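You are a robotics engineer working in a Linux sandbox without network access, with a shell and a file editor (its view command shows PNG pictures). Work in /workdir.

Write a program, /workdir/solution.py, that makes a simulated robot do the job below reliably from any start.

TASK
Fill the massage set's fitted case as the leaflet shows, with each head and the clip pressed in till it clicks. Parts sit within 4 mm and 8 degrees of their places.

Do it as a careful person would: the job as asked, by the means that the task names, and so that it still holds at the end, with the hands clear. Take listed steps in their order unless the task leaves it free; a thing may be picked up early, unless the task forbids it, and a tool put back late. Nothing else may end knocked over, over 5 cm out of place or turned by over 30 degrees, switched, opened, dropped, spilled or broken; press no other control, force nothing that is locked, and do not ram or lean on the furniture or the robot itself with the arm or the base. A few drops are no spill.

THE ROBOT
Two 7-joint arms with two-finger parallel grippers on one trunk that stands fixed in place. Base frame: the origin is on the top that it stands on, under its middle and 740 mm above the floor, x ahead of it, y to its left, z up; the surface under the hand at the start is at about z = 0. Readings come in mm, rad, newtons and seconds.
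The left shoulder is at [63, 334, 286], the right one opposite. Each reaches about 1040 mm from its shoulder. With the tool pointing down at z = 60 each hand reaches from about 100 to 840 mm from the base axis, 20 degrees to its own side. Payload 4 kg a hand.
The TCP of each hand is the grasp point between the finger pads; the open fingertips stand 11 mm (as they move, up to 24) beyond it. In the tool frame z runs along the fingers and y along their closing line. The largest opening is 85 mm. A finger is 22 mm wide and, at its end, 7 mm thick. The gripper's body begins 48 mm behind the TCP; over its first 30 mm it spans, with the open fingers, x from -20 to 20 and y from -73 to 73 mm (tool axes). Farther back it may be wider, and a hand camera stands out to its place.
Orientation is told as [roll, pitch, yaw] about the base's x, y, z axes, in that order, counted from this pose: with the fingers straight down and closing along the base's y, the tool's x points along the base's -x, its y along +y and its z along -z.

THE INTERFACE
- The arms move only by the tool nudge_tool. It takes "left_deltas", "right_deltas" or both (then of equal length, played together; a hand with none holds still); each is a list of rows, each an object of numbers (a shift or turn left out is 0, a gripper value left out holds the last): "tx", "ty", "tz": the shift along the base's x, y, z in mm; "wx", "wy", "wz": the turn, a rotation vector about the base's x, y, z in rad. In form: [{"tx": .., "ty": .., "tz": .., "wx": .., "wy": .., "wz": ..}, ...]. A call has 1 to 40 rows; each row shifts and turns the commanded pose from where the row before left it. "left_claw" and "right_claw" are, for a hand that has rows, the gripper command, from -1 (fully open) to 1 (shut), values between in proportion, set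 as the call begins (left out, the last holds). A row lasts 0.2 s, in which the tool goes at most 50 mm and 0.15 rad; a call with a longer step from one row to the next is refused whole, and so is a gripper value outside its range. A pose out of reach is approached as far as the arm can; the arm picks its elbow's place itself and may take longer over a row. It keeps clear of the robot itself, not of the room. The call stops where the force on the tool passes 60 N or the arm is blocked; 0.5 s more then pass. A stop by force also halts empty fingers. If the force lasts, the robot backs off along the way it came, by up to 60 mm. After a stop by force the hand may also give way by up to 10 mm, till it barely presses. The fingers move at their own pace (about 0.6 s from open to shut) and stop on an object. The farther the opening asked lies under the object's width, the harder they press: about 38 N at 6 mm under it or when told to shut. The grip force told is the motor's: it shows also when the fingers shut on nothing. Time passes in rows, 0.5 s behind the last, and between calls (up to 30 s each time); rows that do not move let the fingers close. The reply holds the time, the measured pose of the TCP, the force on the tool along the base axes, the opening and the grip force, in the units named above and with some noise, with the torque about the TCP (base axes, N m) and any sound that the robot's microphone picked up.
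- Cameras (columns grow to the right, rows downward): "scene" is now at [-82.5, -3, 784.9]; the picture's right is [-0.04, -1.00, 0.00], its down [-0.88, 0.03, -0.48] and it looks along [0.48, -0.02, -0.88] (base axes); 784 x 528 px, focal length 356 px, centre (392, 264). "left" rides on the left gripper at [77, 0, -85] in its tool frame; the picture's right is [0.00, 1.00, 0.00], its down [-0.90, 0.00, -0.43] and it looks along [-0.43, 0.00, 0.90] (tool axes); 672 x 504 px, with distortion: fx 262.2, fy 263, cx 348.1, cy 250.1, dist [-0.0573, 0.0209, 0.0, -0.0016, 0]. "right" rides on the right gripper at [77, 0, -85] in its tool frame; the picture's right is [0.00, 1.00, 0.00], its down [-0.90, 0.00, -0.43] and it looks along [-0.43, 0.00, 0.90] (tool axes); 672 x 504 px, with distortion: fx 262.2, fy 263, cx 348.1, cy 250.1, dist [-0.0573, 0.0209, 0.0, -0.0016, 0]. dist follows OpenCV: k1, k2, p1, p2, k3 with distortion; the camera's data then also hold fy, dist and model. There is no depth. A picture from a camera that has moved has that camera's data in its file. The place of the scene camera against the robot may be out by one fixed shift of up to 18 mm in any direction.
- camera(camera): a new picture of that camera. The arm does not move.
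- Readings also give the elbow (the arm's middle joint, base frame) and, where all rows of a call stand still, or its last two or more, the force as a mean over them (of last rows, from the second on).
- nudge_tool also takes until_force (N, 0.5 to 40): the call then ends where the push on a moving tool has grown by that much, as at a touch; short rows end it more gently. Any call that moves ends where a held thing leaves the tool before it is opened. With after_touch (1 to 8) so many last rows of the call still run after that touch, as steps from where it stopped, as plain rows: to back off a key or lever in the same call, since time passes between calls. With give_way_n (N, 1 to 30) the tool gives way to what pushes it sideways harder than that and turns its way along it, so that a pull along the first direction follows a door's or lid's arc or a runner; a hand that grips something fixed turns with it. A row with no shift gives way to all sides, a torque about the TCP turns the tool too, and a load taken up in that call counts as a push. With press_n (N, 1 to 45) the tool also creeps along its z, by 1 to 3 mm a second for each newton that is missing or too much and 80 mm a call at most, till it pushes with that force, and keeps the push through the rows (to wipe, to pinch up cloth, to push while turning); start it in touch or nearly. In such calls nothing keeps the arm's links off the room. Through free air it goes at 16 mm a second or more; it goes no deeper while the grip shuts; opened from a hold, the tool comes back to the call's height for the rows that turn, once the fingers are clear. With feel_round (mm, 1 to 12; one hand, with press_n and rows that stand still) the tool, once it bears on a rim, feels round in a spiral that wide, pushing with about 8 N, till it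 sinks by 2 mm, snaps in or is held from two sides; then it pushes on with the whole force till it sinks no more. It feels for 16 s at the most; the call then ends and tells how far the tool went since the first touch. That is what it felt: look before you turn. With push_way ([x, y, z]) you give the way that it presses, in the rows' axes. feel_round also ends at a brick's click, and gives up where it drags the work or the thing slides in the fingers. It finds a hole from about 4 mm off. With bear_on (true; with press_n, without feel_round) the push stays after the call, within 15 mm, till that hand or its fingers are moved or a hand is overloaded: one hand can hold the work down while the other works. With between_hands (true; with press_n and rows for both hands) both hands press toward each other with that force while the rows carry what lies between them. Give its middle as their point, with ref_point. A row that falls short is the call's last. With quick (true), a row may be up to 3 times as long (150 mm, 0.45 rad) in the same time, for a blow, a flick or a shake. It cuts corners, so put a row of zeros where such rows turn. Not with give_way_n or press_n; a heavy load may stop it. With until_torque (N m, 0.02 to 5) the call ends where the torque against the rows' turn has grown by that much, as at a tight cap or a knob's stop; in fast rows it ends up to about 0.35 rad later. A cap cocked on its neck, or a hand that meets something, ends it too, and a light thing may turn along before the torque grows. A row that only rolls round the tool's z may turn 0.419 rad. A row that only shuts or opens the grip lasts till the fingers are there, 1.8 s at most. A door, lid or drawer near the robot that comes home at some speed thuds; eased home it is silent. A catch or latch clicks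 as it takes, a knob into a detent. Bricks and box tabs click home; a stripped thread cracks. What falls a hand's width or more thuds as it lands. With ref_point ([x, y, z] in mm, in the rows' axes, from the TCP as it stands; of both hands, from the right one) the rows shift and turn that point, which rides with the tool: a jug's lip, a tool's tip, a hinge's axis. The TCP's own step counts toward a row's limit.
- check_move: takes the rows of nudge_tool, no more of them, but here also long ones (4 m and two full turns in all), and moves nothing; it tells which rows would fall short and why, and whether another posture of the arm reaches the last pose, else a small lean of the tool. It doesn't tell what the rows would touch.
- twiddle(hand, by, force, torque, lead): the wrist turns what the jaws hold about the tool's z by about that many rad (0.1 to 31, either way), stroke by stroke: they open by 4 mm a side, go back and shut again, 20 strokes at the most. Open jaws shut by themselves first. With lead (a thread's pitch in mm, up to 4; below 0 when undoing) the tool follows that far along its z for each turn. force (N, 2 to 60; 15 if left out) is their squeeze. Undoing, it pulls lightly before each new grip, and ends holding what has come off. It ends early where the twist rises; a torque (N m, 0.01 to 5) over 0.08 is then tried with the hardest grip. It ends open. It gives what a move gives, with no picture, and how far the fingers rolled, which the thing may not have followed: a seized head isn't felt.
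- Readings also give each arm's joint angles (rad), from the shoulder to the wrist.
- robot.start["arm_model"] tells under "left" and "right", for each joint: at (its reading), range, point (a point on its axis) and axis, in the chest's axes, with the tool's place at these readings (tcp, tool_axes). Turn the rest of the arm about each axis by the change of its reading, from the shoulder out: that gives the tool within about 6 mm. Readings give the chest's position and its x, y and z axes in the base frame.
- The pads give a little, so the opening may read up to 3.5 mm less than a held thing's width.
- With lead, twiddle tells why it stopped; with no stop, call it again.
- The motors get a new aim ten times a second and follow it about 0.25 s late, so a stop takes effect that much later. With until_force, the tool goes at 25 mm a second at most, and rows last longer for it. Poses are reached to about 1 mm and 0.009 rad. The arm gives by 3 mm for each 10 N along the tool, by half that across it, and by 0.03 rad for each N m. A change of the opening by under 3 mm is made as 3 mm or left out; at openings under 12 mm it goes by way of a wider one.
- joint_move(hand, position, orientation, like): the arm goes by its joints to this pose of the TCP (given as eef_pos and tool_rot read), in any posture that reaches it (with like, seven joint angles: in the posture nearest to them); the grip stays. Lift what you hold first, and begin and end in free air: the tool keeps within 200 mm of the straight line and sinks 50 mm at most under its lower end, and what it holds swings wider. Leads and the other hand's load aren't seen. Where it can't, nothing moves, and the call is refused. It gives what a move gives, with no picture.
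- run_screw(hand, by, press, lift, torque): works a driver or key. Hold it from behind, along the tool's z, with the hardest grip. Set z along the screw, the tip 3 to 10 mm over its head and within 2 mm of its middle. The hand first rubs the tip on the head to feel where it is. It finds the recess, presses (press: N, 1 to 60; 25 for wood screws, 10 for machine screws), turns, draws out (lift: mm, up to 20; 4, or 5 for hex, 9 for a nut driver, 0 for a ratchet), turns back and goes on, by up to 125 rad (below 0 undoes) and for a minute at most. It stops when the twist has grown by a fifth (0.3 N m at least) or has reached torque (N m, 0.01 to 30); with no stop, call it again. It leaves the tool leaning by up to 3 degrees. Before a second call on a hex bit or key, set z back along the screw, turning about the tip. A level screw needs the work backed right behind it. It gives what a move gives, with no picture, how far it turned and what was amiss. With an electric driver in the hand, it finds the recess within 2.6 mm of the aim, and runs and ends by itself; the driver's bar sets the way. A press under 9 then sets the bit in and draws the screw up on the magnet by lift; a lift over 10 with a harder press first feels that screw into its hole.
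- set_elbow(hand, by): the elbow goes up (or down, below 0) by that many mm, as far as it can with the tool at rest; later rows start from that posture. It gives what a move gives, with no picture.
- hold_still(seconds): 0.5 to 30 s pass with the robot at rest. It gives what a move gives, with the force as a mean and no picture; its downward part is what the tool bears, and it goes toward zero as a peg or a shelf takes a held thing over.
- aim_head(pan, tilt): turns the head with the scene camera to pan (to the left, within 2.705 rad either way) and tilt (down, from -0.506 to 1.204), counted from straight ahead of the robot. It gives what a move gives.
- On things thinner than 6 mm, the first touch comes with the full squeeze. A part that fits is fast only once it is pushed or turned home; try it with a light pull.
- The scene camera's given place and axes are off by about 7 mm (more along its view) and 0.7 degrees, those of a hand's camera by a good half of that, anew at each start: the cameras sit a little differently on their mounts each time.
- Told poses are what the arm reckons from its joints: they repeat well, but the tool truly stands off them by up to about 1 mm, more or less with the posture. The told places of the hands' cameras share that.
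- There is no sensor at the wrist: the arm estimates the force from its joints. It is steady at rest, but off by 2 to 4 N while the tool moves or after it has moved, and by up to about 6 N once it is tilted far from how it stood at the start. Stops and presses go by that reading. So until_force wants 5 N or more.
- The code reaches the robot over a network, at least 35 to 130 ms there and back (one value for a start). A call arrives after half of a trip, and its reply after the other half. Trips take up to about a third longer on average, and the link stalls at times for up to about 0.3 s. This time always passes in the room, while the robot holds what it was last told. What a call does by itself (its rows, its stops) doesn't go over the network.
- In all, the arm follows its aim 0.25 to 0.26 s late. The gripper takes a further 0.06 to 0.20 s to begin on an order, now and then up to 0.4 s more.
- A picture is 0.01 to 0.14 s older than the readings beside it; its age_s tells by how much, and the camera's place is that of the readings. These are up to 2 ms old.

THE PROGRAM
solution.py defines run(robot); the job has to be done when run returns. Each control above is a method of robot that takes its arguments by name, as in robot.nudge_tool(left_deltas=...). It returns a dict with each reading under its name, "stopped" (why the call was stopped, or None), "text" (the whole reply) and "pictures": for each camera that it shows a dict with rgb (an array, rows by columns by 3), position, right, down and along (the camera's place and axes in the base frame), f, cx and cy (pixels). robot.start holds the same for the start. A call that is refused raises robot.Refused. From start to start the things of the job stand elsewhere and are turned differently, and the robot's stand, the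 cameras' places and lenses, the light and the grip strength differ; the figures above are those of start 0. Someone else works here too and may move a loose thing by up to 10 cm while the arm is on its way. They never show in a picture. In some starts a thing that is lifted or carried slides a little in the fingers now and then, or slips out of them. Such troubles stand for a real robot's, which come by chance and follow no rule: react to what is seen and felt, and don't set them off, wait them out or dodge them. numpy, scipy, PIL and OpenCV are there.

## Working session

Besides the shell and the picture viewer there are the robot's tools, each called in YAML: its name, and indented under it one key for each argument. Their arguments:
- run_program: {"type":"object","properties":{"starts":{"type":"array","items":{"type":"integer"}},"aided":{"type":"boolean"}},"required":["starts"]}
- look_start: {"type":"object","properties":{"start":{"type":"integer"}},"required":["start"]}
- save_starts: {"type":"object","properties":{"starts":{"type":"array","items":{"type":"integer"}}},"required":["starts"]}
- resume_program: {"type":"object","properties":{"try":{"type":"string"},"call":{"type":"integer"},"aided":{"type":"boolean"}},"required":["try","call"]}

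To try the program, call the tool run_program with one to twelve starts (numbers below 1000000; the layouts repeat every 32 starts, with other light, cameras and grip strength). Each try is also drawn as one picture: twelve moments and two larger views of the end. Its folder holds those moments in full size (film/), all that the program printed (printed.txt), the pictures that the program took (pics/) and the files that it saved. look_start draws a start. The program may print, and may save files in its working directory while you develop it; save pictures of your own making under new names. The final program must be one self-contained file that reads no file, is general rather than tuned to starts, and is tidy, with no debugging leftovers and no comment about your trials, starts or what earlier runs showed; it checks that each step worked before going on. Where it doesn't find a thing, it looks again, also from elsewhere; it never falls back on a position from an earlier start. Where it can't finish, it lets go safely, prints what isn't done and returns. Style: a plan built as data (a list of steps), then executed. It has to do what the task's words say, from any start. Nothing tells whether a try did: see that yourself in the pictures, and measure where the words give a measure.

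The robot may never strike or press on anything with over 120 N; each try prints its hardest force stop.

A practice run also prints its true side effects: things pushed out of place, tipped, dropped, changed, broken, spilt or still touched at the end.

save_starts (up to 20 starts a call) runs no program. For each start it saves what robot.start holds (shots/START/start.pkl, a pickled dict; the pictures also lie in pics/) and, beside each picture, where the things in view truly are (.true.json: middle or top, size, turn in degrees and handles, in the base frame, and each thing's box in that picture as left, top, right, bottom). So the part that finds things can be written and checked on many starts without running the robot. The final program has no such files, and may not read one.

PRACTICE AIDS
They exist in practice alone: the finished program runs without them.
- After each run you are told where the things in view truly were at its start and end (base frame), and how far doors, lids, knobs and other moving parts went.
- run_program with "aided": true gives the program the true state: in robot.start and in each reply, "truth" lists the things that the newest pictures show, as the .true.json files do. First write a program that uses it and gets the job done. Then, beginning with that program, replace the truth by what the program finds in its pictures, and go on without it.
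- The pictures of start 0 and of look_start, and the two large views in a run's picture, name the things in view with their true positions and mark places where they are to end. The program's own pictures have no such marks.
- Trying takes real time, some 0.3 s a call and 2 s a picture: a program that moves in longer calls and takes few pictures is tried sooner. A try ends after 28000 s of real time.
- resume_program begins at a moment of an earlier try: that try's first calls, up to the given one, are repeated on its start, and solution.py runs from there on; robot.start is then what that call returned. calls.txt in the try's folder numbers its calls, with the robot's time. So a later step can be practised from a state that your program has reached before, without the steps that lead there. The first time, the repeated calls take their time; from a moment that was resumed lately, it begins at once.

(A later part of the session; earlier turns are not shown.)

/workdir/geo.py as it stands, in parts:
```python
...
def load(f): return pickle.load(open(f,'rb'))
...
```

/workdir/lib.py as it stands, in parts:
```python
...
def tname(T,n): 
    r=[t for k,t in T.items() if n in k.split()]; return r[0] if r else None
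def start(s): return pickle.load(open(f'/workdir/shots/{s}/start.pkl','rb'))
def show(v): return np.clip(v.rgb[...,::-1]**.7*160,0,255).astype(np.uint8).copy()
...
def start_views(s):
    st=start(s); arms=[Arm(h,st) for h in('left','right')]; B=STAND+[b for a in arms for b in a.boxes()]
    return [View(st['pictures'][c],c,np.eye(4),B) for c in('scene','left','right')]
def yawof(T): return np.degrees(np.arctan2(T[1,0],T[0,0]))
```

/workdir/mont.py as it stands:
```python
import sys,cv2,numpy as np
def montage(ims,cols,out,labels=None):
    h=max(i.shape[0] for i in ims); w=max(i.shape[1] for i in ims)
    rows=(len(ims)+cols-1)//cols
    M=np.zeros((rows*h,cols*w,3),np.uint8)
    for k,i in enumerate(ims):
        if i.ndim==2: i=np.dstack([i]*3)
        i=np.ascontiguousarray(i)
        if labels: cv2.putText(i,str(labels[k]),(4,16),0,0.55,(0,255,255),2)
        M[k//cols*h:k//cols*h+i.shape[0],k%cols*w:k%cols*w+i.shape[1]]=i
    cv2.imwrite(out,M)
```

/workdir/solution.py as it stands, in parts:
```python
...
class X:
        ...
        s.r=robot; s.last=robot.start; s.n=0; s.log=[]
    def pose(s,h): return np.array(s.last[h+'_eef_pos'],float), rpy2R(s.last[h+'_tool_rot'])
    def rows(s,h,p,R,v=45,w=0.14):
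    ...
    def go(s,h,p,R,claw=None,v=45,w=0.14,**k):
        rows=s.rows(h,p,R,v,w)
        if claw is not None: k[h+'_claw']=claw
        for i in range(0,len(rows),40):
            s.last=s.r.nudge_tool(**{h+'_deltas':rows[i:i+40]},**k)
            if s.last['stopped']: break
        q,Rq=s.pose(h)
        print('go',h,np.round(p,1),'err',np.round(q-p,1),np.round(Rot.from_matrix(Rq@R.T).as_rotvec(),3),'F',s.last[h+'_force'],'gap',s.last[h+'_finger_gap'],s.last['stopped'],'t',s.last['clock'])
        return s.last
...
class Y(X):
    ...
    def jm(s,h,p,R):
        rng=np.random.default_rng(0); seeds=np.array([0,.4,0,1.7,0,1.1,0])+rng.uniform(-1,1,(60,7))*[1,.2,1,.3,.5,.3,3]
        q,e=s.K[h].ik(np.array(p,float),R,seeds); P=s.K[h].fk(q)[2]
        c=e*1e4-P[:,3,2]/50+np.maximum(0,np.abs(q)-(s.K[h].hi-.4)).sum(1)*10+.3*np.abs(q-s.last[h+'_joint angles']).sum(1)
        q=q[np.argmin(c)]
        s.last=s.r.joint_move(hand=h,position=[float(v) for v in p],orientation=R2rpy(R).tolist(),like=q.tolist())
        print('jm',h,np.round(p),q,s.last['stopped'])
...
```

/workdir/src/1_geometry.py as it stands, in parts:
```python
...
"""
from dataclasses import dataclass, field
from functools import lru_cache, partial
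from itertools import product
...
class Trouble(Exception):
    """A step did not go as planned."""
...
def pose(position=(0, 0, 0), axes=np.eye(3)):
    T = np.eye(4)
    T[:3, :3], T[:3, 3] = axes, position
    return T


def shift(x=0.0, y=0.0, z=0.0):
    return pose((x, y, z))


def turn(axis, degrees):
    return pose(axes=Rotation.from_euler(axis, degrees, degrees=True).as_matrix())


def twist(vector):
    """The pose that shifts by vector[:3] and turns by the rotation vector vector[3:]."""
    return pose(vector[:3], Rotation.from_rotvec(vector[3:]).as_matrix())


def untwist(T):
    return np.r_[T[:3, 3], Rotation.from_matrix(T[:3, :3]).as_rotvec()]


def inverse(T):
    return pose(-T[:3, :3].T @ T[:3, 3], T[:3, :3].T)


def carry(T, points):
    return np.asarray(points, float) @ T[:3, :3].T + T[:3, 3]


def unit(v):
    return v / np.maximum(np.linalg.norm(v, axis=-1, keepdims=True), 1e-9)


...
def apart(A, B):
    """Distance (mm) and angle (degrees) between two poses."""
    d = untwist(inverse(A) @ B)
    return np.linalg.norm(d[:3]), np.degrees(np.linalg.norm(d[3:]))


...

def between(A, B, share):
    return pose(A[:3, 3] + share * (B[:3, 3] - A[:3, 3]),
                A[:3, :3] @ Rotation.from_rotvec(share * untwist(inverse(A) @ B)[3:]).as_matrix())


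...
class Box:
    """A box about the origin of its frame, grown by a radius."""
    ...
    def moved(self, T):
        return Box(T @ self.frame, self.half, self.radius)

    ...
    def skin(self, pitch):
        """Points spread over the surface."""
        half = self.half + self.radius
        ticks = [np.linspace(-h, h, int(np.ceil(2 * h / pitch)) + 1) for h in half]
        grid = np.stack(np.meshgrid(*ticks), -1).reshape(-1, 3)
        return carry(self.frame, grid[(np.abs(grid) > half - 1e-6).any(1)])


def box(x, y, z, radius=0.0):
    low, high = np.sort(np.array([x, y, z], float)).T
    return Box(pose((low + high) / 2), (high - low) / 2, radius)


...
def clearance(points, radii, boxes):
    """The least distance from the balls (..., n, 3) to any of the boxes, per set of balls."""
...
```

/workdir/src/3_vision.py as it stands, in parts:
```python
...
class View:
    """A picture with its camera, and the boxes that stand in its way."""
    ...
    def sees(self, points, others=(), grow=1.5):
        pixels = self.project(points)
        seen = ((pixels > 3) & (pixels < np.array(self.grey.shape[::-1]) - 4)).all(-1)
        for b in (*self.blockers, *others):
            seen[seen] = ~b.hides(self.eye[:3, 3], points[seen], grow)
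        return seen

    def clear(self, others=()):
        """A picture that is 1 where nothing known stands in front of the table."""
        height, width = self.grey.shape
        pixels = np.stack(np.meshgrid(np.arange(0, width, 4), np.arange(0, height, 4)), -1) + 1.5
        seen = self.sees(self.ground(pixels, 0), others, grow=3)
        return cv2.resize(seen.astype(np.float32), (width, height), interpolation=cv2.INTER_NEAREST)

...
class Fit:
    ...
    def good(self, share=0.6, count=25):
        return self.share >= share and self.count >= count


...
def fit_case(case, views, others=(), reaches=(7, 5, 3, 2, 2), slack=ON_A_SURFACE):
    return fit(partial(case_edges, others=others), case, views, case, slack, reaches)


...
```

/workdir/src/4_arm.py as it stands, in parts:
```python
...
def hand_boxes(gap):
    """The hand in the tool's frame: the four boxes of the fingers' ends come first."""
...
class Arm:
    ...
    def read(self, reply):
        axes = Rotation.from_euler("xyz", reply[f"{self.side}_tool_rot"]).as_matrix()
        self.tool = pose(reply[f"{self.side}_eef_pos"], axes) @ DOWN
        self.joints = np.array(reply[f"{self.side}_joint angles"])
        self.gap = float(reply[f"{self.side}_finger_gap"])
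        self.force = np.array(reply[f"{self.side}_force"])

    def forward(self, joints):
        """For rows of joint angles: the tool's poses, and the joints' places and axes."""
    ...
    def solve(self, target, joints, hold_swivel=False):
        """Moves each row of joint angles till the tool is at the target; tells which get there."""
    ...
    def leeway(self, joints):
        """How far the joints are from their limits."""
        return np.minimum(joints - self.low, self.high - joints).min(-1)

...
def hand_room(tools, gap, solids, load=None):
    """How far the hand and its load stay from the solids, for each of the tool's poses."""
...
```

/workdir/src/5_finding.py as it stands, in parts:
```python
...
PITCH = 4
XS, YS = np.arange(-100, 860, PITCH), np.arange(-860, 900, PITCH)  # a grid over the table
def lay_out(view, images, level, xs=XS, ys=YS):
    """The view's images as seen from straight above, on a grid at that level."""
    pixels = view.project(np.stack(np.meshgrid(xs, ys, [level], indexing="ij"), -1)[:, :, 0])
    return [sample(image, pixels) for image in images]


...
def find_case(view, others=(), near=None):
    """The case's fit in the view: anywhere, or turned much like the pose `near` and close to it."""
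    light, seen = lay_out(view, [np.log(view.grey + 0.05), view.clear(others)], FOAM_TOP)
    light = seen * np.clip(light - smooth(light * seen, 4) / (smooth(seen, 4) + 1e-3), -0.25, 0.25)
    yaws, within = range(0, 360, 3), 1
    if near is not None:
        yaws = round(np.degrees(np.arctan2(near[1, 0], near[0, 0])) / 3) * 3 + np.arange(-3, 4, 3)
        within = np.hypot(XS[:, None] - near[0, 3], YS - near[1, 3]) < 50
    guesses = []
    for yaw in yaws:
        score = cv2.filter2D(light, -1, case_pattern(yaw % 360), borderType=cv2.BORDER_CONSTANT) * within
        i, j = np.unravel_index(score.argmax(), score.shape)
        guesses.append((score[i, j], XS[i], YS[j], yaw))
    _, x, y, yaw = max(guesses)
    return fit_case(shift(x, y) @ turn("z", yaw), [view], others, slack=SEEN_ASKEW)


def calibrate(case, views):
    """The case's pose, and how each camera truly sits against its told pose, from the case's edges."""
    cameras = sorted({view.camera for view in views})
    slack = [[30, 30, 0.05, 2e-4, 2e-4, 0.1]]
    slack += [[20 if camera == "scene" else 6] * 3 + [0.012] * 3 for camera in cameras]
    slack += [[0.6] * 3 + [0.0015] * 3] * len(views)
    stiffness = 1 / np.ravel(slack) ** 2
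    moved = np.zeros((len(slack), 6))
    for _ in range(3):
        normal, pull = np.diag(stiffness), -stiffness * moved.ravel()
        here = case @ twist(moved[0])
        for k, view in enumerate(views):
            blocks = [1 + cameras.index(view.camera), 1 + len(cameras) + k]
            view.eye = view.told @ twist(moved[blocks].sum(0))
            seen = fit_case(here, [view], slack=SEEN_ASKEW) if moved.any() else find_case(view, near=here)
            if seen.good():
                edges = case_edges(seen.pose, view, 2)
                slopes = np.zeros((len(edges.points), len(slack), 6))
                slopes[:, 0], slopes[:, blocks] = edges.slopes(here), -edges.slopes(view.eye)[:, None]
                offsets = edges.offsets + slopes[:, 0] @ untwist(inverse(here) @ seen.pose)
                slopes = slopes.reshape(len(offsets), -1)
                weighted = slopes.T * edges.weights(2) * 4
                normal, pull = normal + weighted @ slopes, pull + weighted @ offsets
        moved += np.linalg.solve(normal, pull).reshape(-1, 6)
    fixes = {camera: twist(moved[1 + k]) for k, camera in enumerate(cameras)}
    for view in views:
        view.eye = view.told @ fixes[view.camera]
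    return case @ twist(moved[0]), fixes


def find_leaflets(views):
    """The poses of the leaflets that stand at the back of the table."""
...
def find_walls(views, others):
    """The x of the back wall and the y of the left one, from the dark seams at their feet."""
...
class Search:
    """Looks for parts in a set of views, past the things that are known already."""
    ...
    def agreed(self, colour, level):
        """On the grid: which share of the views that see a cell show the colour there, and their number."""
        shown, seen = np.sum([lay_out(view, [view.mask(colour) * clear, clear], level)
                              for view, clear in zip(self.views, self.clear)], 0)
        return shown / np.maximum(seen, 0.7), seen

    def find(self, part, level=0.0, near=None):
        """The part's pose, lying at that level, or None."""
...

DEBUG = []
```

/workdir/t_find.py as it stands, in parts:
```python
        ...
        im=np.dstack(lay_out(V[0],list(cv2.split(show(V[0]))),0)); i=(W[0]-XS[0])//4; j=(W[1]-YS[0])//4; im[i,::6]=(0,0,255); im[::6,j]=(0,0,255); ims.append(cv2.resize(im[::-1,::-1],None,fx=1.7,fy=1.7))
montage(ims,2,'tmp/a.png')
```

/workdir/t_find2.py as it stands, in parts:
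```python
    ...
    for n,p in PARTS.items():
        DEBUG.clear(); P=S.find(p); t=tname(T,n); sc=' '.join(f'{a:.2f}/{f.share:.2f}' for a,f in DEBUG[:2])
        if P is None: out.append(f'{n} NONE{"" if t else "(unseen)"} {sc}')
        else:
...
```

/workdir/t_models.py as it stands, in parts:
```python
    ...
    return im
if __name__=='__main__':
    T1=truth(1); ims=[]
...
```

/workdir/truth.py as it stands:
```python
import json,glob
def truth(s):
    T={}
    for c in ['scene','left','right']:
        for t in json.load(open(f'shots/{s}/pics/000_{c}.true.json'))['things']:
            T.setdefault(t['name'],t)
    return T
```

```bash
cd /workdir && python - <<'E'
s=open('src/5_finding.py').read()
s=s.replace('''

DEBUG = []
''','''
    def clutter(self, known):
        """Boxes around whatever all views show standing on the table, but for the known boxes."""
        boxes = []
        for level, top in ((12, 32), (40, 62), (65, 90)):
            share, seen = self.agreed(None, level)
            there = cv2.morphologyEx(np.uint8((share > 0.75) & (seen > 1.5)), cv2.MORPH_CLOSE, np.ones((5, 5)))
            cells = np.argwhere(there)
            points = np.c_[XS[cells[:, 0]], YS[cells[:, 1]], np.full(len(cells), level)]
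            for b in known:
                there[tuple(cells[b.distance(points) < 16].T)] = 0
            for outline in cv2.findContours(there, cv2.RETR_EXTERNAL, cv2.CHAIN_APPROX_SIMPLE)[0]:
                (i, j), sides, yaw = cv2.minAreaRect(np.ascontiguousarray(outline[:, 0, ::-1]))
                if min(sides) * PITCH > 8:
                    frame = shift(XS[0] + i * PITCH, YS[0] + j * PITCH, top / 2) @ turn("z", yaw)
                    boxes.append(Box(frame, np.r_[np.array(sides) * PITCH / 2 + 4, top / 2]))
        return boxes


def sight(view, points, others):
    """How well the view shows each point on the table, from 0 to 1."""
    rays = view.eye[:3, 3] - points
    sharpness = view.focus[0] * rays[:, 2] ** 2 / np.linalg.norm(rays, axis=1) ** 3
    return view.sees(points, others, grow=5) * np.minimum(sharpness / 0.5, 1)


DEBUG = []


''')
open('src/5_finding.py','w').write(s)
s=open('src/1_geometry.py').read()
s=s.replace("from dataclasses import dataclass, field\n","import copy\nimport heapq\nfrom dataclasses import dataclass, field\n")
open('src/1_geometry.py','w').write(s)
E
cat > src/6_cell.py <<'E'
# ---------------------------------------------------------------------------- moving about

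TABLE = box((-300, 1200), (-1500, 1500), (-100, 0))
ROW_KEYS = ("tx", "ty", "tz", "wx", "wy", "wz")


def rows_between(A, B, step):
    """Equal rows that take the tool from pose A to pose B, each `step` mm long at the most."""
    change = np.r_[B[:3, 3] - A[:3, 3], Rotation.from_matrix(B[:3, :3] @ A[:3, :3].T).as_rotvec()]
    count = int(max(np.linalg.norm(change[:3]) / step, np.linalg.norm(change[3:]) / 0.1)) + 1
    return [dict(zip(ROW_KEYS, (change / count).tolist()))] * count


def tucked(joints):
    """The posture with the same bearing and roll whose hand hangs high over the table."""
    return np.array([joints[0] + 0.7 * joints[2], 0.15, 0, 1.55, 0, 1.44, joints[6]])


class Cell:
    """The robot in its room: what is known to stand where, and moves that keep clear of it."""

    def __init__(self, robot):
        self.robot = robot
        self.arms = {side: Arm(side, robot.start) for side in ("left", "right")}
        self.fixes = {camera: np.eye(4) for camera in ("scene", *self.arms)}
        self.latest = {}  # the newest view of each camera
        self.case, self.poses = None, {}
        self.walls, self.leaflets = [], []
        self.clutter = [box((-300, 1200), (-1500, 1500), (0, 90))]  # till the table has been looked over

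    def other(self, arm):
        return self.arms["right" if arm.side == "left" else "left"]

    def parts(self, but=None):
        return [b.moved(T) for name, T in self.poses.items() if name != but for b in PARTS[name].boxes]

    def scenery(self):
        return self.walls + self.leaflets + [CASE_BOX.moved(self.case)]

    def solids(self, but=None):
        return [TABLE, *STAND, *self.scenery(), *self.clutter, *self.parts(but)]

    def call(self, control, **arguments):
        try:
            reply = getattr(self.robot, control)(**arguments)
        except self.robot.Refused as refusal:
            raise Trouble(f"{control} was refused: {refusal}") from refusal
        if "left_eef_pos" in reply:
            for arm in self.arms.values():
                arm.read(reply)
        return reply

    def view(self, camera, picture):
        blockers = STAND + [b for arm in self.arms.values() for b in arm.boxes(arm.joints, arm.gap)]
        self.latest[camera] = View(picture, camera, self.fixes[camera], blockers)
        return self.latest[camera]

    def look(self, camera):
        return self.view(camera, self.call("camera", camera=camera)["pictures"][camera])

    def foresee(self, arm, tool):
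        """The view that the arm's camera would have with the tool at that pose."""
        view = copy.copy(self.latest[arm.side])
        view.eye = tool @ arm.mount @ self.fixes[arm.side]
        view.blockers = STAND + [b.moved(tool) for b in hand_boxes(round(arm.gap))]
        return view

    def nudge(self, arm, rows, opening=None, **options):
        if opening is not None:
            options[f"{arm.side}_claw"] = float(np.clip(1 - 2 * opening / OPEN, -1, 1))
        return self.call("nudge_tool", **{f"{arm.side}_deltas": rows}, **options)

    def set_fingers(self, arm, opening):
        """Opens or shuts the fingers and waits till they are there."""
        return self.nudge(arm, [{}] * 5, opening)

    def slide(self, arm, target, step=30, opening=None):
        """Moves the tool straight to the target through free air."""
        for _ in range(2):
            reply = self.nudge(arm, rows_between(arm.aim, target, step), opening)
            distance, angle = apart(arm.tool, target)
            arm.aim = target if distance < 1.5 and angle < 1 and not reply["stopped"] else arm.tool
            if reply["stopped"]:
                raise Trouble(f"the {arm.side} hand was stopped: {reply['stopped']}")
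            if arm.aim is target:
                return
        if distance > 3 or angle > 2:
            raise Trouble(f"the {arm.side} hand fell short by {distance:.0f} mm and {angle:.0f} degrees")

    def feel(self, arm, target, force=8, step=5):
        """Moves the tool straight towards the target till it touches something."""
        reply = self.nudge(arm, rows_between(arm.aim, target, step), until_force=force)
        arm.aim = arm.tool if reply["stopped"] or apart(arm.tool, target)[0] > 1.5 else target
        return reply

    def room(self, arm, joints, solids):
        """How far the whole arm with its load stays from the solids, for each row of joint angles."""
        return np.minimum(arm.room(joints, solids) - 5, hand_room(arm.forward(joints)[0], arm.gap, solids, arm.load))

    def path(self, arm, goal, solids):
        """Postures that lead to the goal, by straight moves of the joints that keep clear; or None."""
        ends = np.array([arm.joints, goal])
        least = self.room(arm, ends, solids) - 2
        stops = [*ends, *map(tucked, ends), tucked(ends.mean(0))]
        for joints, tool in zip(ends, arm.forward(ends)[0]):
            for way in (shift(z=90), shift(-60, 0, 180)):
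                raised, there = arm.solve(way @ tool, joints[None])
                stops += list(raised[there])
        scatter = np.random.default_rng(len(stops)).uniform(-1, 1, (14, 7)) * (0.8, 0.4, 0.5, 0.4, 0.5, 0.4, 1)
        stops = np.vstack([stops, tucked(ends.mean(0)) + scatter])
        usable = np.r_[True, True, (arm.leeway(stops[2:]) > 0.1) & (self.room(arm, stops[2:], solids) > 20)]
        stops = stops[usable]

        def free(a, b):
            joints = np.linspace(a, b, int((np.abs(b - a) @ (24, 24, 16, 16, 12, 12, 5))) + 3)
            line = arm.forward(joints)[0][:, :3, 3]
            way = unit(line[-1] - line[0])
            if (np.linalg.norm(np.cross(line - line[0], way), axis=1).max() > 170
                    or line[:, 2].min() < min(line[0, 2], line[-1, 2]) - 35):
                return False
            away = np.linalg.norm(line[:, None] - arm.forward(ends)[0][:, :3, 3], axis=2)
            return (self.room(arm, joints, solids) >= np.minimum((least + 0.08 * away).min(1), 18)).all()

        queue, settled = [(0.0, [0])], set()
        while queue:
            cost, trail = heapq.heappop(queue)
            if trail[-1] in settled or (len(trail) > 1 and not free(*stops[trail[-2:]])):
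                continue
            if trail[-1] == 1:
                return stops[trail[1:]]
            settled.add(trail[-1])
            for k in set(range(len(stops))) - settled:
                heapq.heappush(queue, (cost + 1 + np.abs(stops[k] - stops[trail[-1]]).max(), trail + [k]))
        return None

    def follow(self, arm, postures):
        for joints, tool in zip(postures, arm.forward(postures)[0]):
            reply = self.call("joint_move", hand=arm.side, position=tool[:3, 3].tolist(), like=joints.tolist(),
                              orientation=Rotation.from_matrix((tool @ DOWN)[:3, :3]).as_euler("xyz").tolist())
            arm.aim = arm.tool if reply["stopped"] else tool
            if reply["stopped"] or apart(arm.tool, tool)[0] > 10:
                raise Trouble(f"the {arm.side} arm did not get through: {reply['stopped']}")

    def park(self, arm, keep_free):
        """Takes the arm to a high place, away from the boxes."""
        solids = self.solids() + self.other(arm).boxes()
        places = np.array([tucked(arm.joints)] * 60)
        places[:, [0, 1, 6]] = list(product(-arm.sign * np.array([-0.3, 0, 0.3, 0.6, 1.0]), (0.15, -0.2),
                                            (arm.joints[6], -2.4, -1.2, 0, 1.2, 2.4)))
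        places[:, 5] -= places[:, 1] - 0.15
        room = self.room(arm, places, keep_free)
        costs = np.abs(places - arm.joints) @ (1, 1, 0, 0, 0, 0, 1) + (40 - room) / 4
        for k in np.argsort(costs):
            if room[k] > 5 and self.room(arm, places[k:k + 1], solids)[0] > 20:
                postures = self.path(arm, places[k], solids)
                if postures is not None:
                    return self.follow(arm, postures)
        raise Trouble(f"the {arm.side} arm can't get out of the way")

    def travel(self, arm, goal, beyond=(), meeting=False):
        """Takes the arm to a posture. The other arm first makes way for it and for the postures beyond."""
        other, solids = self.other(arm), self.solids()
        ends = np.array([goal, *beyond])
        postures = None
        if meeting or self.room(arm, ends, other.boxes()).min() > 25:
            postures = self.path(arm, goal, solids + other.boxes())
        if postures is None and not meeting:
            alone = self.path(arm, goal, solids)
            if alone is not None:
                trail = np.vstack([arm.joints, alone, ends])
                trail = np.vstack([np.linspace(a, b, 4) for a, b in zip(trail, trail[1:])])
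                self.park(other, [b for joints in trail for b in arm.boxes(joints, arm.gap, arm.load)])
                postures = self.path(arm, goal, solids + other.boxes())
        if postures is None:
            raise Trouble(f"there is no free way for the {arm.side} arm")
        self.follow(arm, postures)

    def easiest(self, arm, tool, solids, room=15):
        """The most convenient posture for that pose of the tool as (cost, joints), or None."""
        postures = arm.postures(tool)
        if not len(postures):
            return None
        free = arm.room(postures, solids)
        costs = (0.3 * np.abs(postures - arm.joints).max(1) + 0.8 * np.abs(postures[:, 2]) + (40 - free) / 15
                 + 4 * np.maximum(0.3 - arm.leeway(postures), 0) + 4 * np.maximum(0.4 - np.abs(postures[:, 5]), 0))
        k = np.argmin(costs + 100 * (free < room))
        return (costs[k], postures[k]) if free[k] >= room else None

    def vantages(self, arm, tools):
        """Those of the tool's poses that the arm can safely take, each as (cost, joints, tool)."""
        solids = self.solids()
        for tool in tools:
            if hand_room([tool], arm.gap, solids, arm.load)[0] > 30:
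                found = self.easiest(arm, tool, solids, 25)
                if found:
                    yield (*found, tool)

    # ------------------------------------------------------------------------ getting to know the room

    def find_case_anew(self, views):
        """Finds the case in the views, or else with the head turned."""
        for k, pan in enumerate([None] * len(views) + [0, 0.4, -0.4]):
            if pan is not None:
                self.call("aim_head", pan=pan, tilt=1.1)
            view = views[k] if pan is None else self.look("scene")
            found = find_case(view, self.parts() if self.poses else ())
            if found.good(0.6, 120):
                return found.pose, view
        raise Trouble("the case is not in sight")

    def take_bearings(self, views, margin):
        """Calibrates the cameras on the case, then finds the leaflets and the walls."""
        self.case, fixes = calibrate(self.case, views)
        self.fixes.update(fixes)
        self.leaflets = [Box(b.frame, b.half, margin) for b in map(LEAFLET_BOX.moved, find_leaflets(views))]
        back, left = find_walls(views, self.leaflets + [CASE_BOX.moved(self.case)])
        self.walls = [box((back - margin - 3, back + 200), (-1500, 1500), (0, 1500)),
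                      box((-500, 1500), (left - margin - 3, left + 200), (0, 1500))]

    def circle_case(self, arm):
        """Views of the case from four sides."""
        views, middle = [], self.case[:3, 3]
        homeward = unit((arm.points[1] - middle) * (1, 1, 0))
        yaws = [0, 90, 180, 270]
        while yaws:
            options = []
            for yaw, aside in product(yaws, (0, 80, -80, 160, 240)):
                spot = middle + homeward * aside + (0, 0, 240 if yaw % 180 else 170)
                for cost, joints, _ in self.vantages(arm, [pose(spot) @ turn("z", yaw) @ DOWN]):
                    options.append((cost + abs(aside) / 100, yaw, joints))
            if not options:
                break
            _, yaw, joints = min(options, key=lambda option: option[0])
            yaws.remove(yaw)
            self.travel(arm, joints)
            views.append(self.look(arm.side))
        return views

    def look_over(self, views, points, wanted, most):
        """Further views, each from where it adds most, till the points have been seen well enough."""
        others = self.leaflets + self.walls
        lack = wanted - sum(sight(view, points, others) for view in views) * np.ones(len(points))
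        tools = [shift(x, y, 260) @ turn("z", yaw) @ turn("y", -lean) @ DOWN for x, y, yaw, lean in
                 product(range(140, 620, 110), range(-660, 700, 120), range(0, 360, 90), (0, 20))]
        tools = [T for T in tools if np.linalg.norm(points - T[:3, 3], axis=1).min() < 400]
        options = [(arm, joints, sight(self.foresee(arm, tool), points, others)) for arm in self.arms.values()
                   for _, joints, tool in self.vantages(arm, [T for T in tools if T[1, 3] * arm.sign > -100])]
        more = []
        while options and len(more) < most:
            gains = [np.minimum(shown, np.maximum(lack, 0)) @ np.maximum(lack, 0)
                     / (6 + np.abs(joints - arm.joints).max()) for arm, joints, shown in options]
            if max(gains) < 0.001 * len(points):
                break
            arm, joints, _ = options.pop(int(np.argmax(gains)))
            try:
                self.travel(arm, joints)
            except Trouble:
                continue
            more.append(self.look(arm.side))
            lack -= sight(more[-1], points, others)
        return more

    def table_points(self):
        """Points all over the free table, as far as the hands reach."""
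        points = np.array(list(product(range(30, 760, 30), range(-680, 800, 30), [15])), float)
        return points[clearance(points[:, None], 0, self.scenery() + STAND) > 15]

    def survey(self):
        views = [self.view(camera, picture) for camera, picture in self.robot.start["pictures"].items()]
        self.case, view = self.find_case_anew(sorted(views, key=lambda view: view.camera != "scene"))
        views += [view] * (view not in views)
        self.take_bearings(views, margin=12)
        for arm in self.arms.values():
            views += self.circle_case(arm)
        self.take_bearings(views, margin=2)
        views += self.look_over(views, self.table_points(), wanted=2, most=8)
        views.append(self.look("scene"))
        self.take_bearings(views, margin=0)
        return views


E
cat > dev.py <<'E'

# ======================================================================== practice wrapper
import pickle as _pickle, time as _time, traceback as _tb
np.set_printoptions(precision=2, suppress=True, linewidth=220)
class _Spy:
    def __init__(s, robot):
        s.r, s.Refused, s.start, s.log, s.n, s.truth, s.clock = robot, robot.Refused, robot.start, [], 0, {}, 0
        s.keep('start', {}, robot.start)
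    def keep(s, name, kw, rep):
        r = dict(rep)
        if 'pictures' in r: r['pictures'] = {c: {k: v for k, v in p.items() if k != 'rgb'} for c, p in r['pictures'].items()}
        s.log.append((s.n, name, kw, r)); s.clock = rep.get('clock', s.clock)
        for t in rep.get('truth', None) or []: s.truth[t['name']] = t
    def __getattr__(s, name):
        def f(**kw):
            s.n += 1
            try: rep = getattr(s.r, name)(**kw)
            except s.Refused as e:
                s.log.append((s.n, name, kw, {'refused': str(e)})); print('   REFUSED', s.n, name, e); raise
            s.keep(name, kw, rep)
            ex = [l for l in rep['text'].split('\n') if not l.startswith(('left_', 'right_', 'clock', 'chest', 'head pan', 'truth'))]
            if ex and name not in ('camera', 'check_move'): print('   TEXT', s.n, name, ex)
            return rep
        return f
_run = run
def run(robot):
    global SPY
    SPY = _Spy(robot); t0 = _time.time()
    try: _run(SPY)
    except Exception: print(_tb.format_exc())
    finally:
        _pickle.dump(SPY.log, open('log.pkl', 'wb'))
        print('calls', SPY.n, 'clock', SPY.clock, 'real', round(_time.time() - t0), 'cpu', round(_time.process_time()))
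E
cat > build.sh <<'E'
#!/bin/bash
# build.sh [final | extra files]
cd /workdir
if [ "$1" = final ]; then cat src/[0-9]*.py > solution.py; else cat src/[0-9]*.py "$@" dev.py > solution.py; fi
python -m py_compile solution.py && wc -l solution.py
E
chmod +x build.sh
cat > exp7.py <<'E'
def run(robot):
    c=Cell(robot); V=c.survey()
    print('case',c.case[:3,3],np.degrees(np.arctan2(c.case[1,0],c.case[0,0])),SPY.truth['fitted case']['centre'],SPY.truth['fitted case']['yaw'],len(V),'views',{k:untwist(v)*[1,1,1,1e3,1e3,1e3] for k,v in c.fixes.items()})
E
cat >> lib.py <<'E'
import cv2 as _cv
class Replay:
    """Feeds a logged run back to the program."""
    class Refused(Exception): pass
    def __init__(s,folder):
        s.f=glob.glob(f'/workdir/runs/{folder}*')[0]; s.log=pickle.load(open(s.f+'/log.pkl','rb')); s.i=0; s.start=s.get(0); s.truth={}; s.n=0
    def get(s,i):
        n,name,kw,r=s.log[i]; r=dict(r)
        if 'refused' in r: raise s.Refused(r['refused'])
        if 'pictures' in r: r['pictures']={c:dict(p,rgb=_cv.imread(f'{s.f}/pics/{n:03d}_{c}.png')[...,::-1]) for c,p in r['pictures'].items()}
        return r
    def __getattr__(s,name):
        def f(**kw):
            s.i+=1; s.n=s.i
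            if s.i>=len(s.log) or s.log[s.i][1]!=name: raise SystemExit(f'replay differs at {s.i}: {name}')
            return s.get(s.i)
        return f
def logged_views(folder,upto=10**9):
    """A Cell and all views of a run (uncalibrated), with the last truth seen for each thing."""
    R=Replay(folder); c=Cell(R); V=[]; T={}
    for i,(n,name,kw,r) in enumerate(R.log):
        if n>upto: break
        if 'refused' in r: continue
        r=R.get(i)
        if 'left_eef_pos' in r:
            for a in c.arms.values(): a.read(r)
        for t in r.get('truth') or []: T[t['name']]=t
        for cam,p in r.get('pictures',{}).items(): V.append(c.view(cam,p)); V[-1].n=n
    return c,V,T
E
cat > fake.py <<'E'
from lib import *
class Fake:
    """Kinematic stand-in for planning tests: no physics; pictures are blank copies."""
    class Refused(Exception): pass
    def __init__(s,st):
        s.start=st; s.state={k:v for k,v in st.items() if k!='pictures'}; s.arms={h:Arm(h,st) for h in('left','right')}; s.t=0; s.moves=0
    def put(s,h,q):
        T=s.arms[h].forward(q[None])[0][0]; s.state.update({h+'_joint angles':q,h+'_eef_pos':T[:3,3],h+'_tool_rot':Rotation.from_matrix((T@DOWN)[:3,:3]).as_euler('xyz')}); s.arms[h].read(s.state)
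    def joint_move(s,hand,position,orientation,like):
        s.t+=max(3,np.abs(np.array(like)-s.arms[hand].joints).max()/.3); s.moves+=1; s.put(hand,np.array(like)); return dict(s.state)
    def check_move(s,**k): return dict(text='every row is in reach')
    def nudge_tool(s,**k):
        for h,a in s.arms.items():
            if h+'_claw' in k: s.state[h+'_finger_gap']=(1-k[h+'_claw'])*42.5
            if h+'_deltas' in k:
                T=a.tool
                for r in k[h+'_deltas']:
                    d=np.array([r.get(n,0) for n in ROW_KEYS]); T=pose(T[:3,3]+d[:3],Rotation.from_rotvec(d[3:]).as_matrix()@T[:3,:3])
                    s.put(h,np.clip(a.solve(T,a.joints[None])[0][0],a.low,a.high)); s.t+=.2
        s.t+=.7; return dict(s.state)
    def camera(s,camera):
        p=dict(s.start['pictures'][camera])
        if camera!='scene':
            E=s.arms[camera].tool@s.arms[camera].mount; p.update(position=E[:3,3],right=E[:3,0],down=E[:3,1],along=E[:3,2])
        return dict(pictures={camera:p})
E
cat > t_survey.py <<'E'
from fake import *
for s in map(int,sys.argv[1:]):
    R=Fake(start(s)); c=Cell(R); t0=time.time(); tb=c.take_bearings; c.take_bearings=lambda v,margin: tb(v,margin) if margin>5 else None
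    V=c.survey(); P=c.table_points(); cov=sum(sight(v,P,c.leaflets+c.walls) for v in V)
    print(s,len(V),'moves',R.moves,'t',round(R.t),'cpu',round(time.time()-t0),'cov<.5',(cov<.5).sum(),'<1',(cov<1).sum(),len(P),[v.camera[0]+str(v.eye[:2,3].round().astype(int).tolist()) for v in V[11:]],flush=True)
E
python t_survey.py 0 4 7 8
```

```text
0 20 moves 17 t 67 cpu 5 cov<.5 105 <1 109 717 ['l[362, 374]', 'r[358, -461]', 'r[248, -461]', 'l[472, 374]', 'r[468, -461]', 'l[472, 254]', 'l[252, 254]', 'r[358, -581]', 's[-82, -10]']
4 20 moves 18 t 84 cpu 6 cov<.5 0 <1 8 789 ['r[250, -614]', 'l[249, 462]', 'r[140, -614]', 'l[359, 462]', 'r[360, -106]', 'r[654, -300]', 'r[236, -180]', 'l[469, 462]', 's[-92, 20]']
7 20 moves 17 t 76 cpu 6 cov<.5 117 <1 122 701 ['r[361, -463]', 'l[361, 256]', 'r[251, -463]', 'l[359, 224]', 'r[361, -343]', 'l[656, 299]', 'l[345, 299]', 'r[471, -463]', 's[-100, -45]']
8 20 moves 21 t 80 cpu 6 cov<.5 3 <1 10 764 ['r[250, -615]', 'l[362, 619]', 'l[61, 662]', 'r[140, -615]', 'r[580, -375]', 'r[238, -180]', 'l[391, 662]', 'l[33, 662]', 's[-99, 15]']
```

```bash
cd /workdir && sed -i 's/back + 200/back + 900/; s/left + 200/left + 900/' src/6_cell.py && python t_survey.py 0 7 && ./build.sh exp7.py
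```

```text
0 20 moves 17 t 67 cpu 5 cov<.5 9 <1 13 621 ['l[362, 374]', 'r[358, -461]', 'r[248, -461]', 'l[472, 374]', 'r[468, -461]', 'l[472, 254]', 'l[252, 254]', 'r[358, -581]', 's[-82, -10]']
7 20 moves 17 t 76 cpu 5 cov<.5 2 <1 7 586 ['r[361, -463]', 'l[361, 256]', 'r[251, -463]', 'l[359, 224]', 'r[361, -343]', 'l[656, 299]', 'l[345, 299]', 'r[471, -463]', 's[-100, -45]']
1245 solution.py
```

run_program:
  starts: [0,4,8]
  aided: true

```text
start 0: the program ran to its end; ended at 78 s after 34 calls; force stops 0; side effects: none; picture: runs/010_start0/film.png
truly, at the start (base frame, mm): fitted case middle [253.0, -145.0, 15.0], turned 1.0 degrees; display massage gun middle [359.0, 132.0, 24.0], turned 154.0 degrees; battery pack middle [428.0, 350.0, 18.0], turned 61.0 degrees; charger middle [513.0, -627.0, 32.0], turned 15.0 degrees; oil bottle middle [435.0, -418.0, 38.0], turned 86.0 degrees; ball head middle [275.0, -430.0, 16.0], turned -76.0 degrees; flat head middle [176.0, -500.0, 15.0], turned 58.0 degrees; bullet head middle [280.0, -329.0, 12.0], turned 60.0 degrees; fork head middle [499.0, -255.0, 10.0], turned 146.0 degrees; cushion head middle [611.0, -424.0, 18.0], turned 84.0 degrees; wedge head middle [463.0, -348.0, 11.0], turned 76.0 degrees; dome head middle [358.0, -320.0, 14.0], turned 77.0 degrees; holding clip middle [207.0, 159.0, 10.0], turned 92.0 degrees; leaflet middle [629.0, -140.0, 133.0], turned -93.0 degrees; bulb cage middle [365.0, -675.0, 38.0], turned -90.0 degrees; pink shade middle [265.0, -675.0, 9.0], turned -90.0 degrees
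truly, at the end (base frame, mm): fitted case middle [253.0, -145.0, 15.0], turned 1.0 degrees; display massage gun middle [359.0, 132.0, 24.0], turned 154.0 degrees; battery pack middle [428.0, 350.0, 18.0], turned 61.0 degrees; charger middle [513.0, -627.0, 32.0], turned 15.0 degrees; oil bottle middle [435.0, -418.0, 38.0], turned 86.0 degrees; ball head middle [275.0, -430.0, 16.0], turned -76.0 degrees; flat head middle [176.0, -500.0, 15.0], turned 58.0 degrees; bullet head middle [280.0, -329.0, 12.0], turned 60.0 degrees; fork head middle [499.0, -255.0, 10.0], turned 146.0 degrees; cushion head middle [611.0, -424.0, 18.0], turned 84.0 degrees; wedge head middle [463.0, -348.0, 11.0], turned 76.0 degrees; dome head middle [358.0, -320.0, 14.0], turned 77.0 degrees; holding clip middle [207.0, 159.0, 10.0], turned 92.0 degrees; bulb cage middle [365.0, -675.0, 38.0], turned -90.0 degrees; pink shade middle [265.0, -675.0, 9.0], turned -90.0 degrees; bulb cage middle [365.0, -765.0, 38.0], turned -90.0 degrees
case [ 253.39 -143.91    3.49] 0.5392425743777417 [253.0, -145.0, 15.0] 1.0 20 views {'scene': array([ 7.44, -2.89,  2.36, -0.18,  5.92,  3.53]), 'left': array([ 4.47,  6.27, -6.35,  1.46, -0.44, -4.97]), 'right': array([-0.32, -0.13,  0.47, -2.77,  0.46, -4.52])}
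calls 34 clock 78.2 real 66 cpu 18

start 4: the program ran to its end; ended at 90 s after 35 calls; force stops 0; side effects: none; picture: runs/010_start4/film.png
truly, at the start (base frame, mm): fitted case middle [389.0, 209.0, 15.0], turned -90.0 degrees; display massage gun middle [153.0, 612.0, 24.0], turned 133.0 degrees; battery pack middle [470.0, 505.0, 18.0], turned 19.0 degrees; charger middle [427.0, -120.0, 32.0], turned 3.0 degrees; oil bottle middle [672.0, -167.0, 38.0], turned -164.0 degrees; ball head middle [276.0, -139.0, 16.0], turned 101.0 degrees; flat head middle [585.0, -81.0, 15.0], turned -155.0 degrees; bullet head middle [352.0, -66.0, 12.0], turned -2.0 degrees; fork head middle [207.0, 48.0, 10.0], turned -30.0 degrees; cushion head middle [519.0, -248.0, 18.0], turned 152.0 degrees; wedge head middle [133.0, -44.0, 11.0], turned -135.0 degrees; dome head middle [267.0, -57.0, 14.0], turned 103.0 degrees; holding clip middle [164.0, 264.0, 10.0], turned -76.0 degrees; leaflet middle [633.0, 222.0, 133.0], turned -88.0 degrees; bulb cage middle [365.0, -375.0, 38.0], turned -90.0 degrees; pink shade middle [265.0, -375.0, 9.0], turned -90.0 degrees
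truly, at the end (base frame, mm): fitted case middle [389.0, 209.0, 15.0], turned -90.0 degrees; display massage gun middle [153.0, 612.0, 24.0], turned 133.0 degrees; battery pack middle [470.0, 505.0, 18.0], turned 19.0 degrees; charger middle [427.0, -120.0, 32.0], turned 3.0 degrees; oil bottle middle [672.0, -167.0, 38.0], turned -164.0 degrees; ball head middle [276.0, -139.0, 16.0], turned 101.0 degrees; flat head middle [585.0, -81.0, 15.0], turned -155.0 degrees; bullet head middle [352.0, -66.0, 12.0], turned -2.0 degrees; fork head middle [207.0, 48.0, 10.0], turned -30.0 degrees; cushion head middle [519.0, -248.0, 18.0], turned 152.0 degrees; wedge head middle [133.0, -44.0, 11.0], turned -135.0 degrees; dome head middle [267.0, -57.0, 14.0], turned 103.0 degrees; holding clip middle [164.0, 264.0, 10.0], turned -76.0 degrees; bulb cage middle [365.0, -465.0, 38.0], turned -90.0 degrees; bulb cage middle [465.0, -520.0, 38.0], turned -90.0 degrees; yellow shade middle [265.0, -565.0, 9.0], turned -90.0 degrees
case [389.67 210.65  -5.64] -90.02847618557603 [389.0, 209.0, 15.0] -90.0 20 views {'scene': array([ 3.09, 11.21, -9.25, -2.54,  2.68, -5.69]), 'left': array([ 0.07, -3.  , -0.36, -0.44,  4.72,  5.83]), 'right': array([ 1.24,  1.93,  2.17, -4.4 ,  0.19, -4.31])}
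calls 35 clock 89.8 real 73 cpu 20

start 8: the program ran to its end; ended at 88 s after 37 calls; force stops 0; side effects: none; picture: runs/010_start8/film.png
truly, at the start (base frame, mm): fitted case middle [324.0, 207.0, 15.0], turned -91.0 degrees; display massage gun middle [72.0, 481.0, 24.0], turned 177.0 degrees; battery pack middle [426.0, 593.0, 18.0], turned 26.0 degrees; charger middle [115.0, -4.0, 32.0], turned 108.0 degrees; oil bottle middle [234.0, -140.0, 38.0], turned 117.0 degrees; ball head middle [69.0, -227.0, 16.0], turned 84.0 degrees; flat head middle [351.0, -149.0, 15.0], turned 15.0 degrees; bullet head middle [423.0, -150.0, 12.0], turned 63.0 degrees; fork head middle [596.0, 36.0, 10.0], turned -62.0 degrees; cushion head middle [514.0, -150.0, 18.0], turned -135.0 degrees; wedge head middle [356.0, -236.0, 11.0], turned -93.0 degrees; dome head middle [503.0, 26.0, 14.0], turned -77.0 degrees; holding clip middle [73.0, 205.0, 10.0], turned 27.0 degrees; leaflet middle [574.0, 304.0, 133.0], turned -85.0 degrees; bulb cage middle [315.0, -325.0, 38.0], turned -90.0 degrees; pink shade middle [215.0, -325.0, 9.0], turned -90.0 degrees
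truly, at the end (base frame, mm): fitted case middle [324.0, 207.0, 15.0], turned -91.0 degrees; display massage gun middle [72.0, 481.0, 24.0], turned 177.0 degrees; battery pack middle [426.0, 593.0, 18.0], turned 26.0 degrees; charger middle [115.0, -4.0, 32.0], turned 108.0 degrees; oil bottle middle [234.0, -140.0, 38.0], turned 117.0 degrees; ball head middle [69.0, -227.0, 16.0], turned 84.0 degrees; flat head middle [351.0, -149.0, 15.0], turned 15.0 degrees; bullet head middle [423.0, -150.0, 12.0], turned 63.0 degrees; fork head middle [596.0, 36.0, 10.0], turned -62.0 degrees; cushion head middle [514.0, -150.0, 18.0], turned -135.0 degrees; wedge head middle [356.0, -236.0, 11.0], turned -93.0 degrees; dome head middle [503.0, 26.0, 14.0], turned -77.0 degrees; holding clip middle [73.0, 205.0, 10.0], turned 27.0 degrees; bulb cage middle [315.0, -325.0, 38.0], turned -90.0 degrees; leaflet middle [574.0, 304.0, 133.0], turned -85.0 degrees; bulb cage middle [315.0, -415.0, 38.0], turned -90.0 degrees
case [326.28 207.87  -2.93] -90.97979164869575 [324.0, 207.0, 15.0] -91.0 20 views {'scene': array([ 8.02,  7.6 , -6.37, -5.73,  2.41,  3.71]), 'left': array([-0.31, -0.98, -9.35, -2.18, -0.17, -0.62]), 'right': array([-3.2 , -0.71,  1.45,  2.87,  1.69,  9.52])}
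calls 37 clock 87.8 real 71 cpu 20
```

```bash
cd /workdir && python - <<'E'
s=open('src/1_geometry.py').read()
s=s.replace('''def between(A, B, share):
    return pose(A[:3, 3] + share * (B[:3, 3] - A[:3, 3]),
                A[:3, :3] @ Rotation.from_rotvec(share * untwist(inverse(A) @ B)[3:]).as_matrix())
''','''def yaw_of(T):
    return np.degrees(np.arctan2(T[1, 0], T[0, 0]))


def levelled(T):
    """The pose set down flat on the table."""
    return shift(T[0, 3], T[1, 3]) @ turn("z", yaw_of(T))
''')
open('src/1_geometry.py','w').write(s)
s=open('src/5_finding.py').read()
s=s.replace("round(np.degrees(np.arctan2(near[1, 0], near[0, 0])) / 3)","round(yaw_of(near) / 3)")
s=s.replace("    return case @ twist(moved[0]), fixes","    return levelled(case @ twist(moved[0])), fixes")
open('src/5_finding.py','w').write(s)
s=open('src/6_cell.py').read()
s=s.replace("return found.pose, view","return levelled(found.pose), view")
open('src/6_cell.py','w').write(s)
E
cat > t_find3.py <<'E'
from lib import *
def surveyed(f):
    c,V,T=logged_views(f); k=[i for i,v in enumerate(V) if v.camera=='scene'][1]+1; c,V,T=logged_views(f,V[k-1].n)
    c.case=c.find_case_anew([v for v in V if v.camera=='scene'])[0]; c.take_bearings(V[:3],12); c.take_bearings(V,0); return c,V,T
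if __name__=='__main__':
  ims=[]
  for f in sys.argv[1:]:
    c,V,T=surveyed(f); tc=T['fitted case']; print(f,'case',c.case[:2,3]-tc['centre'][:2],round(yaw_of(c.case)-tc['yaw'],2),{k:untwist(v)*[1,1,1,1e3,1e3,1e3] for k,v in c.fixes.items()})
    print(np.array([(fit_case(c.case,[v]).pose-c.case)[:2,3] for v in V]).T)
    t0=time.time(); S=Search(V,c.scenery()); out=[]
    for n,p in PARTS.items():
        DEBUG.clear(); P=S.find(p); t=tname(T,n); sc=' '.join(f'{a:.2f}/{f.share:.2f}' for a,f in DEBUG[:2])
        if P is None: out.append(f'{n} NONE{"" if t else "(unseen)"} {sc}')
        else:
            e=np.linalg.norm(carry(P,p.middle)[:2]-t['centre'][:2]) if t else -1; c.poses[n]=P
            out.append(f'{n} {"BAD" if e>10 or e<0 or (P[2,2]>.9)!=(p.rests[0][2,2]>.9) else ""}{e:.1f} {sc}')
    C=S.clutter(c.parts()+c.scenery()+STAND)
    print(round(time.time()-t0),'s',' | '.join(out),flush=True)
    num=den=0
    for v,cl in zip(V,S.clear):
        r=lay_out(v,list(cv2.split(show(v).astype(np.float32)))+[cl],15); num=num+np.dstack(r[:3])*r[3][...,None]; den=den+r[3][...,None]
    im=cv2.resize((num/(den+1e-3)).astype(np.uint8),None,fx=2,fy=2)
    for b,col in [(b,(0,0,255)) for b in C]+[(b,(0,255,0)) for b in c.parts()]:
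        q=(b.skin(500)[:,:2]-(XS[0],YS[0]))/2; cv2.polylines(im,[cv2.convexHull(q[:,::-1].round().astype(np.int32))],True,col)
    ims.append(im[::-1,::-1])
  montage(ims,2,'tmp/a.png')
E
python t_find3.py 010_start0 010_start4 010_start8
```

```text
[ WARN:0@0.250] global loadsave.cpp:275 findDecoder imread_('/workdir/runs/010_start0/pics/002_left.png'): can't open/read file: check file path/integrity
Traceback (most recent call last):
  File "/workdir/t_find3.py", line 8, in <module>
    c,V,T=surveyed(f); tc=T['fitted case']; print(f,'case',c.case[:2,3]-tc['centre'][:2],round(yaw_of(c.case)-tc['yaw'],2),{k:untwist(v)*[1,1,1,1e3,1e3,1e3] for k,v in c.fixes.items()})
          ~~~~~~~~^^^
  File "/workdir/t_find3.py", line 3, in surveyed
    c,V,T=logged_views(f); k=[i for i,v in enumerate(V) if v.camera=='scene'][1]+1; c,V,T=logged_views(f,V[k-1].n)
          ~~~~~~~~~~~~^^^
  File "/workdir/lib.py", line 43, in logged_views
    r=R.get(i)
  File "/workdir/lib.py", line 29, in get
    if 'pictures' in r: r['pictures']={c:dict(p,rgb=_cv.imread(f'{s.f}/pics/{n:03d}_{c}.png')[...,::-1]) for c,p in r['pictures'].items()}
                                                    ~~~~~~~~~~~~~~~~~~~~~~~~~~~~~~~~~~~~~~~~~^^^^^^^^^^
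TypeError: 'NoneType' object is not subscriptable
```

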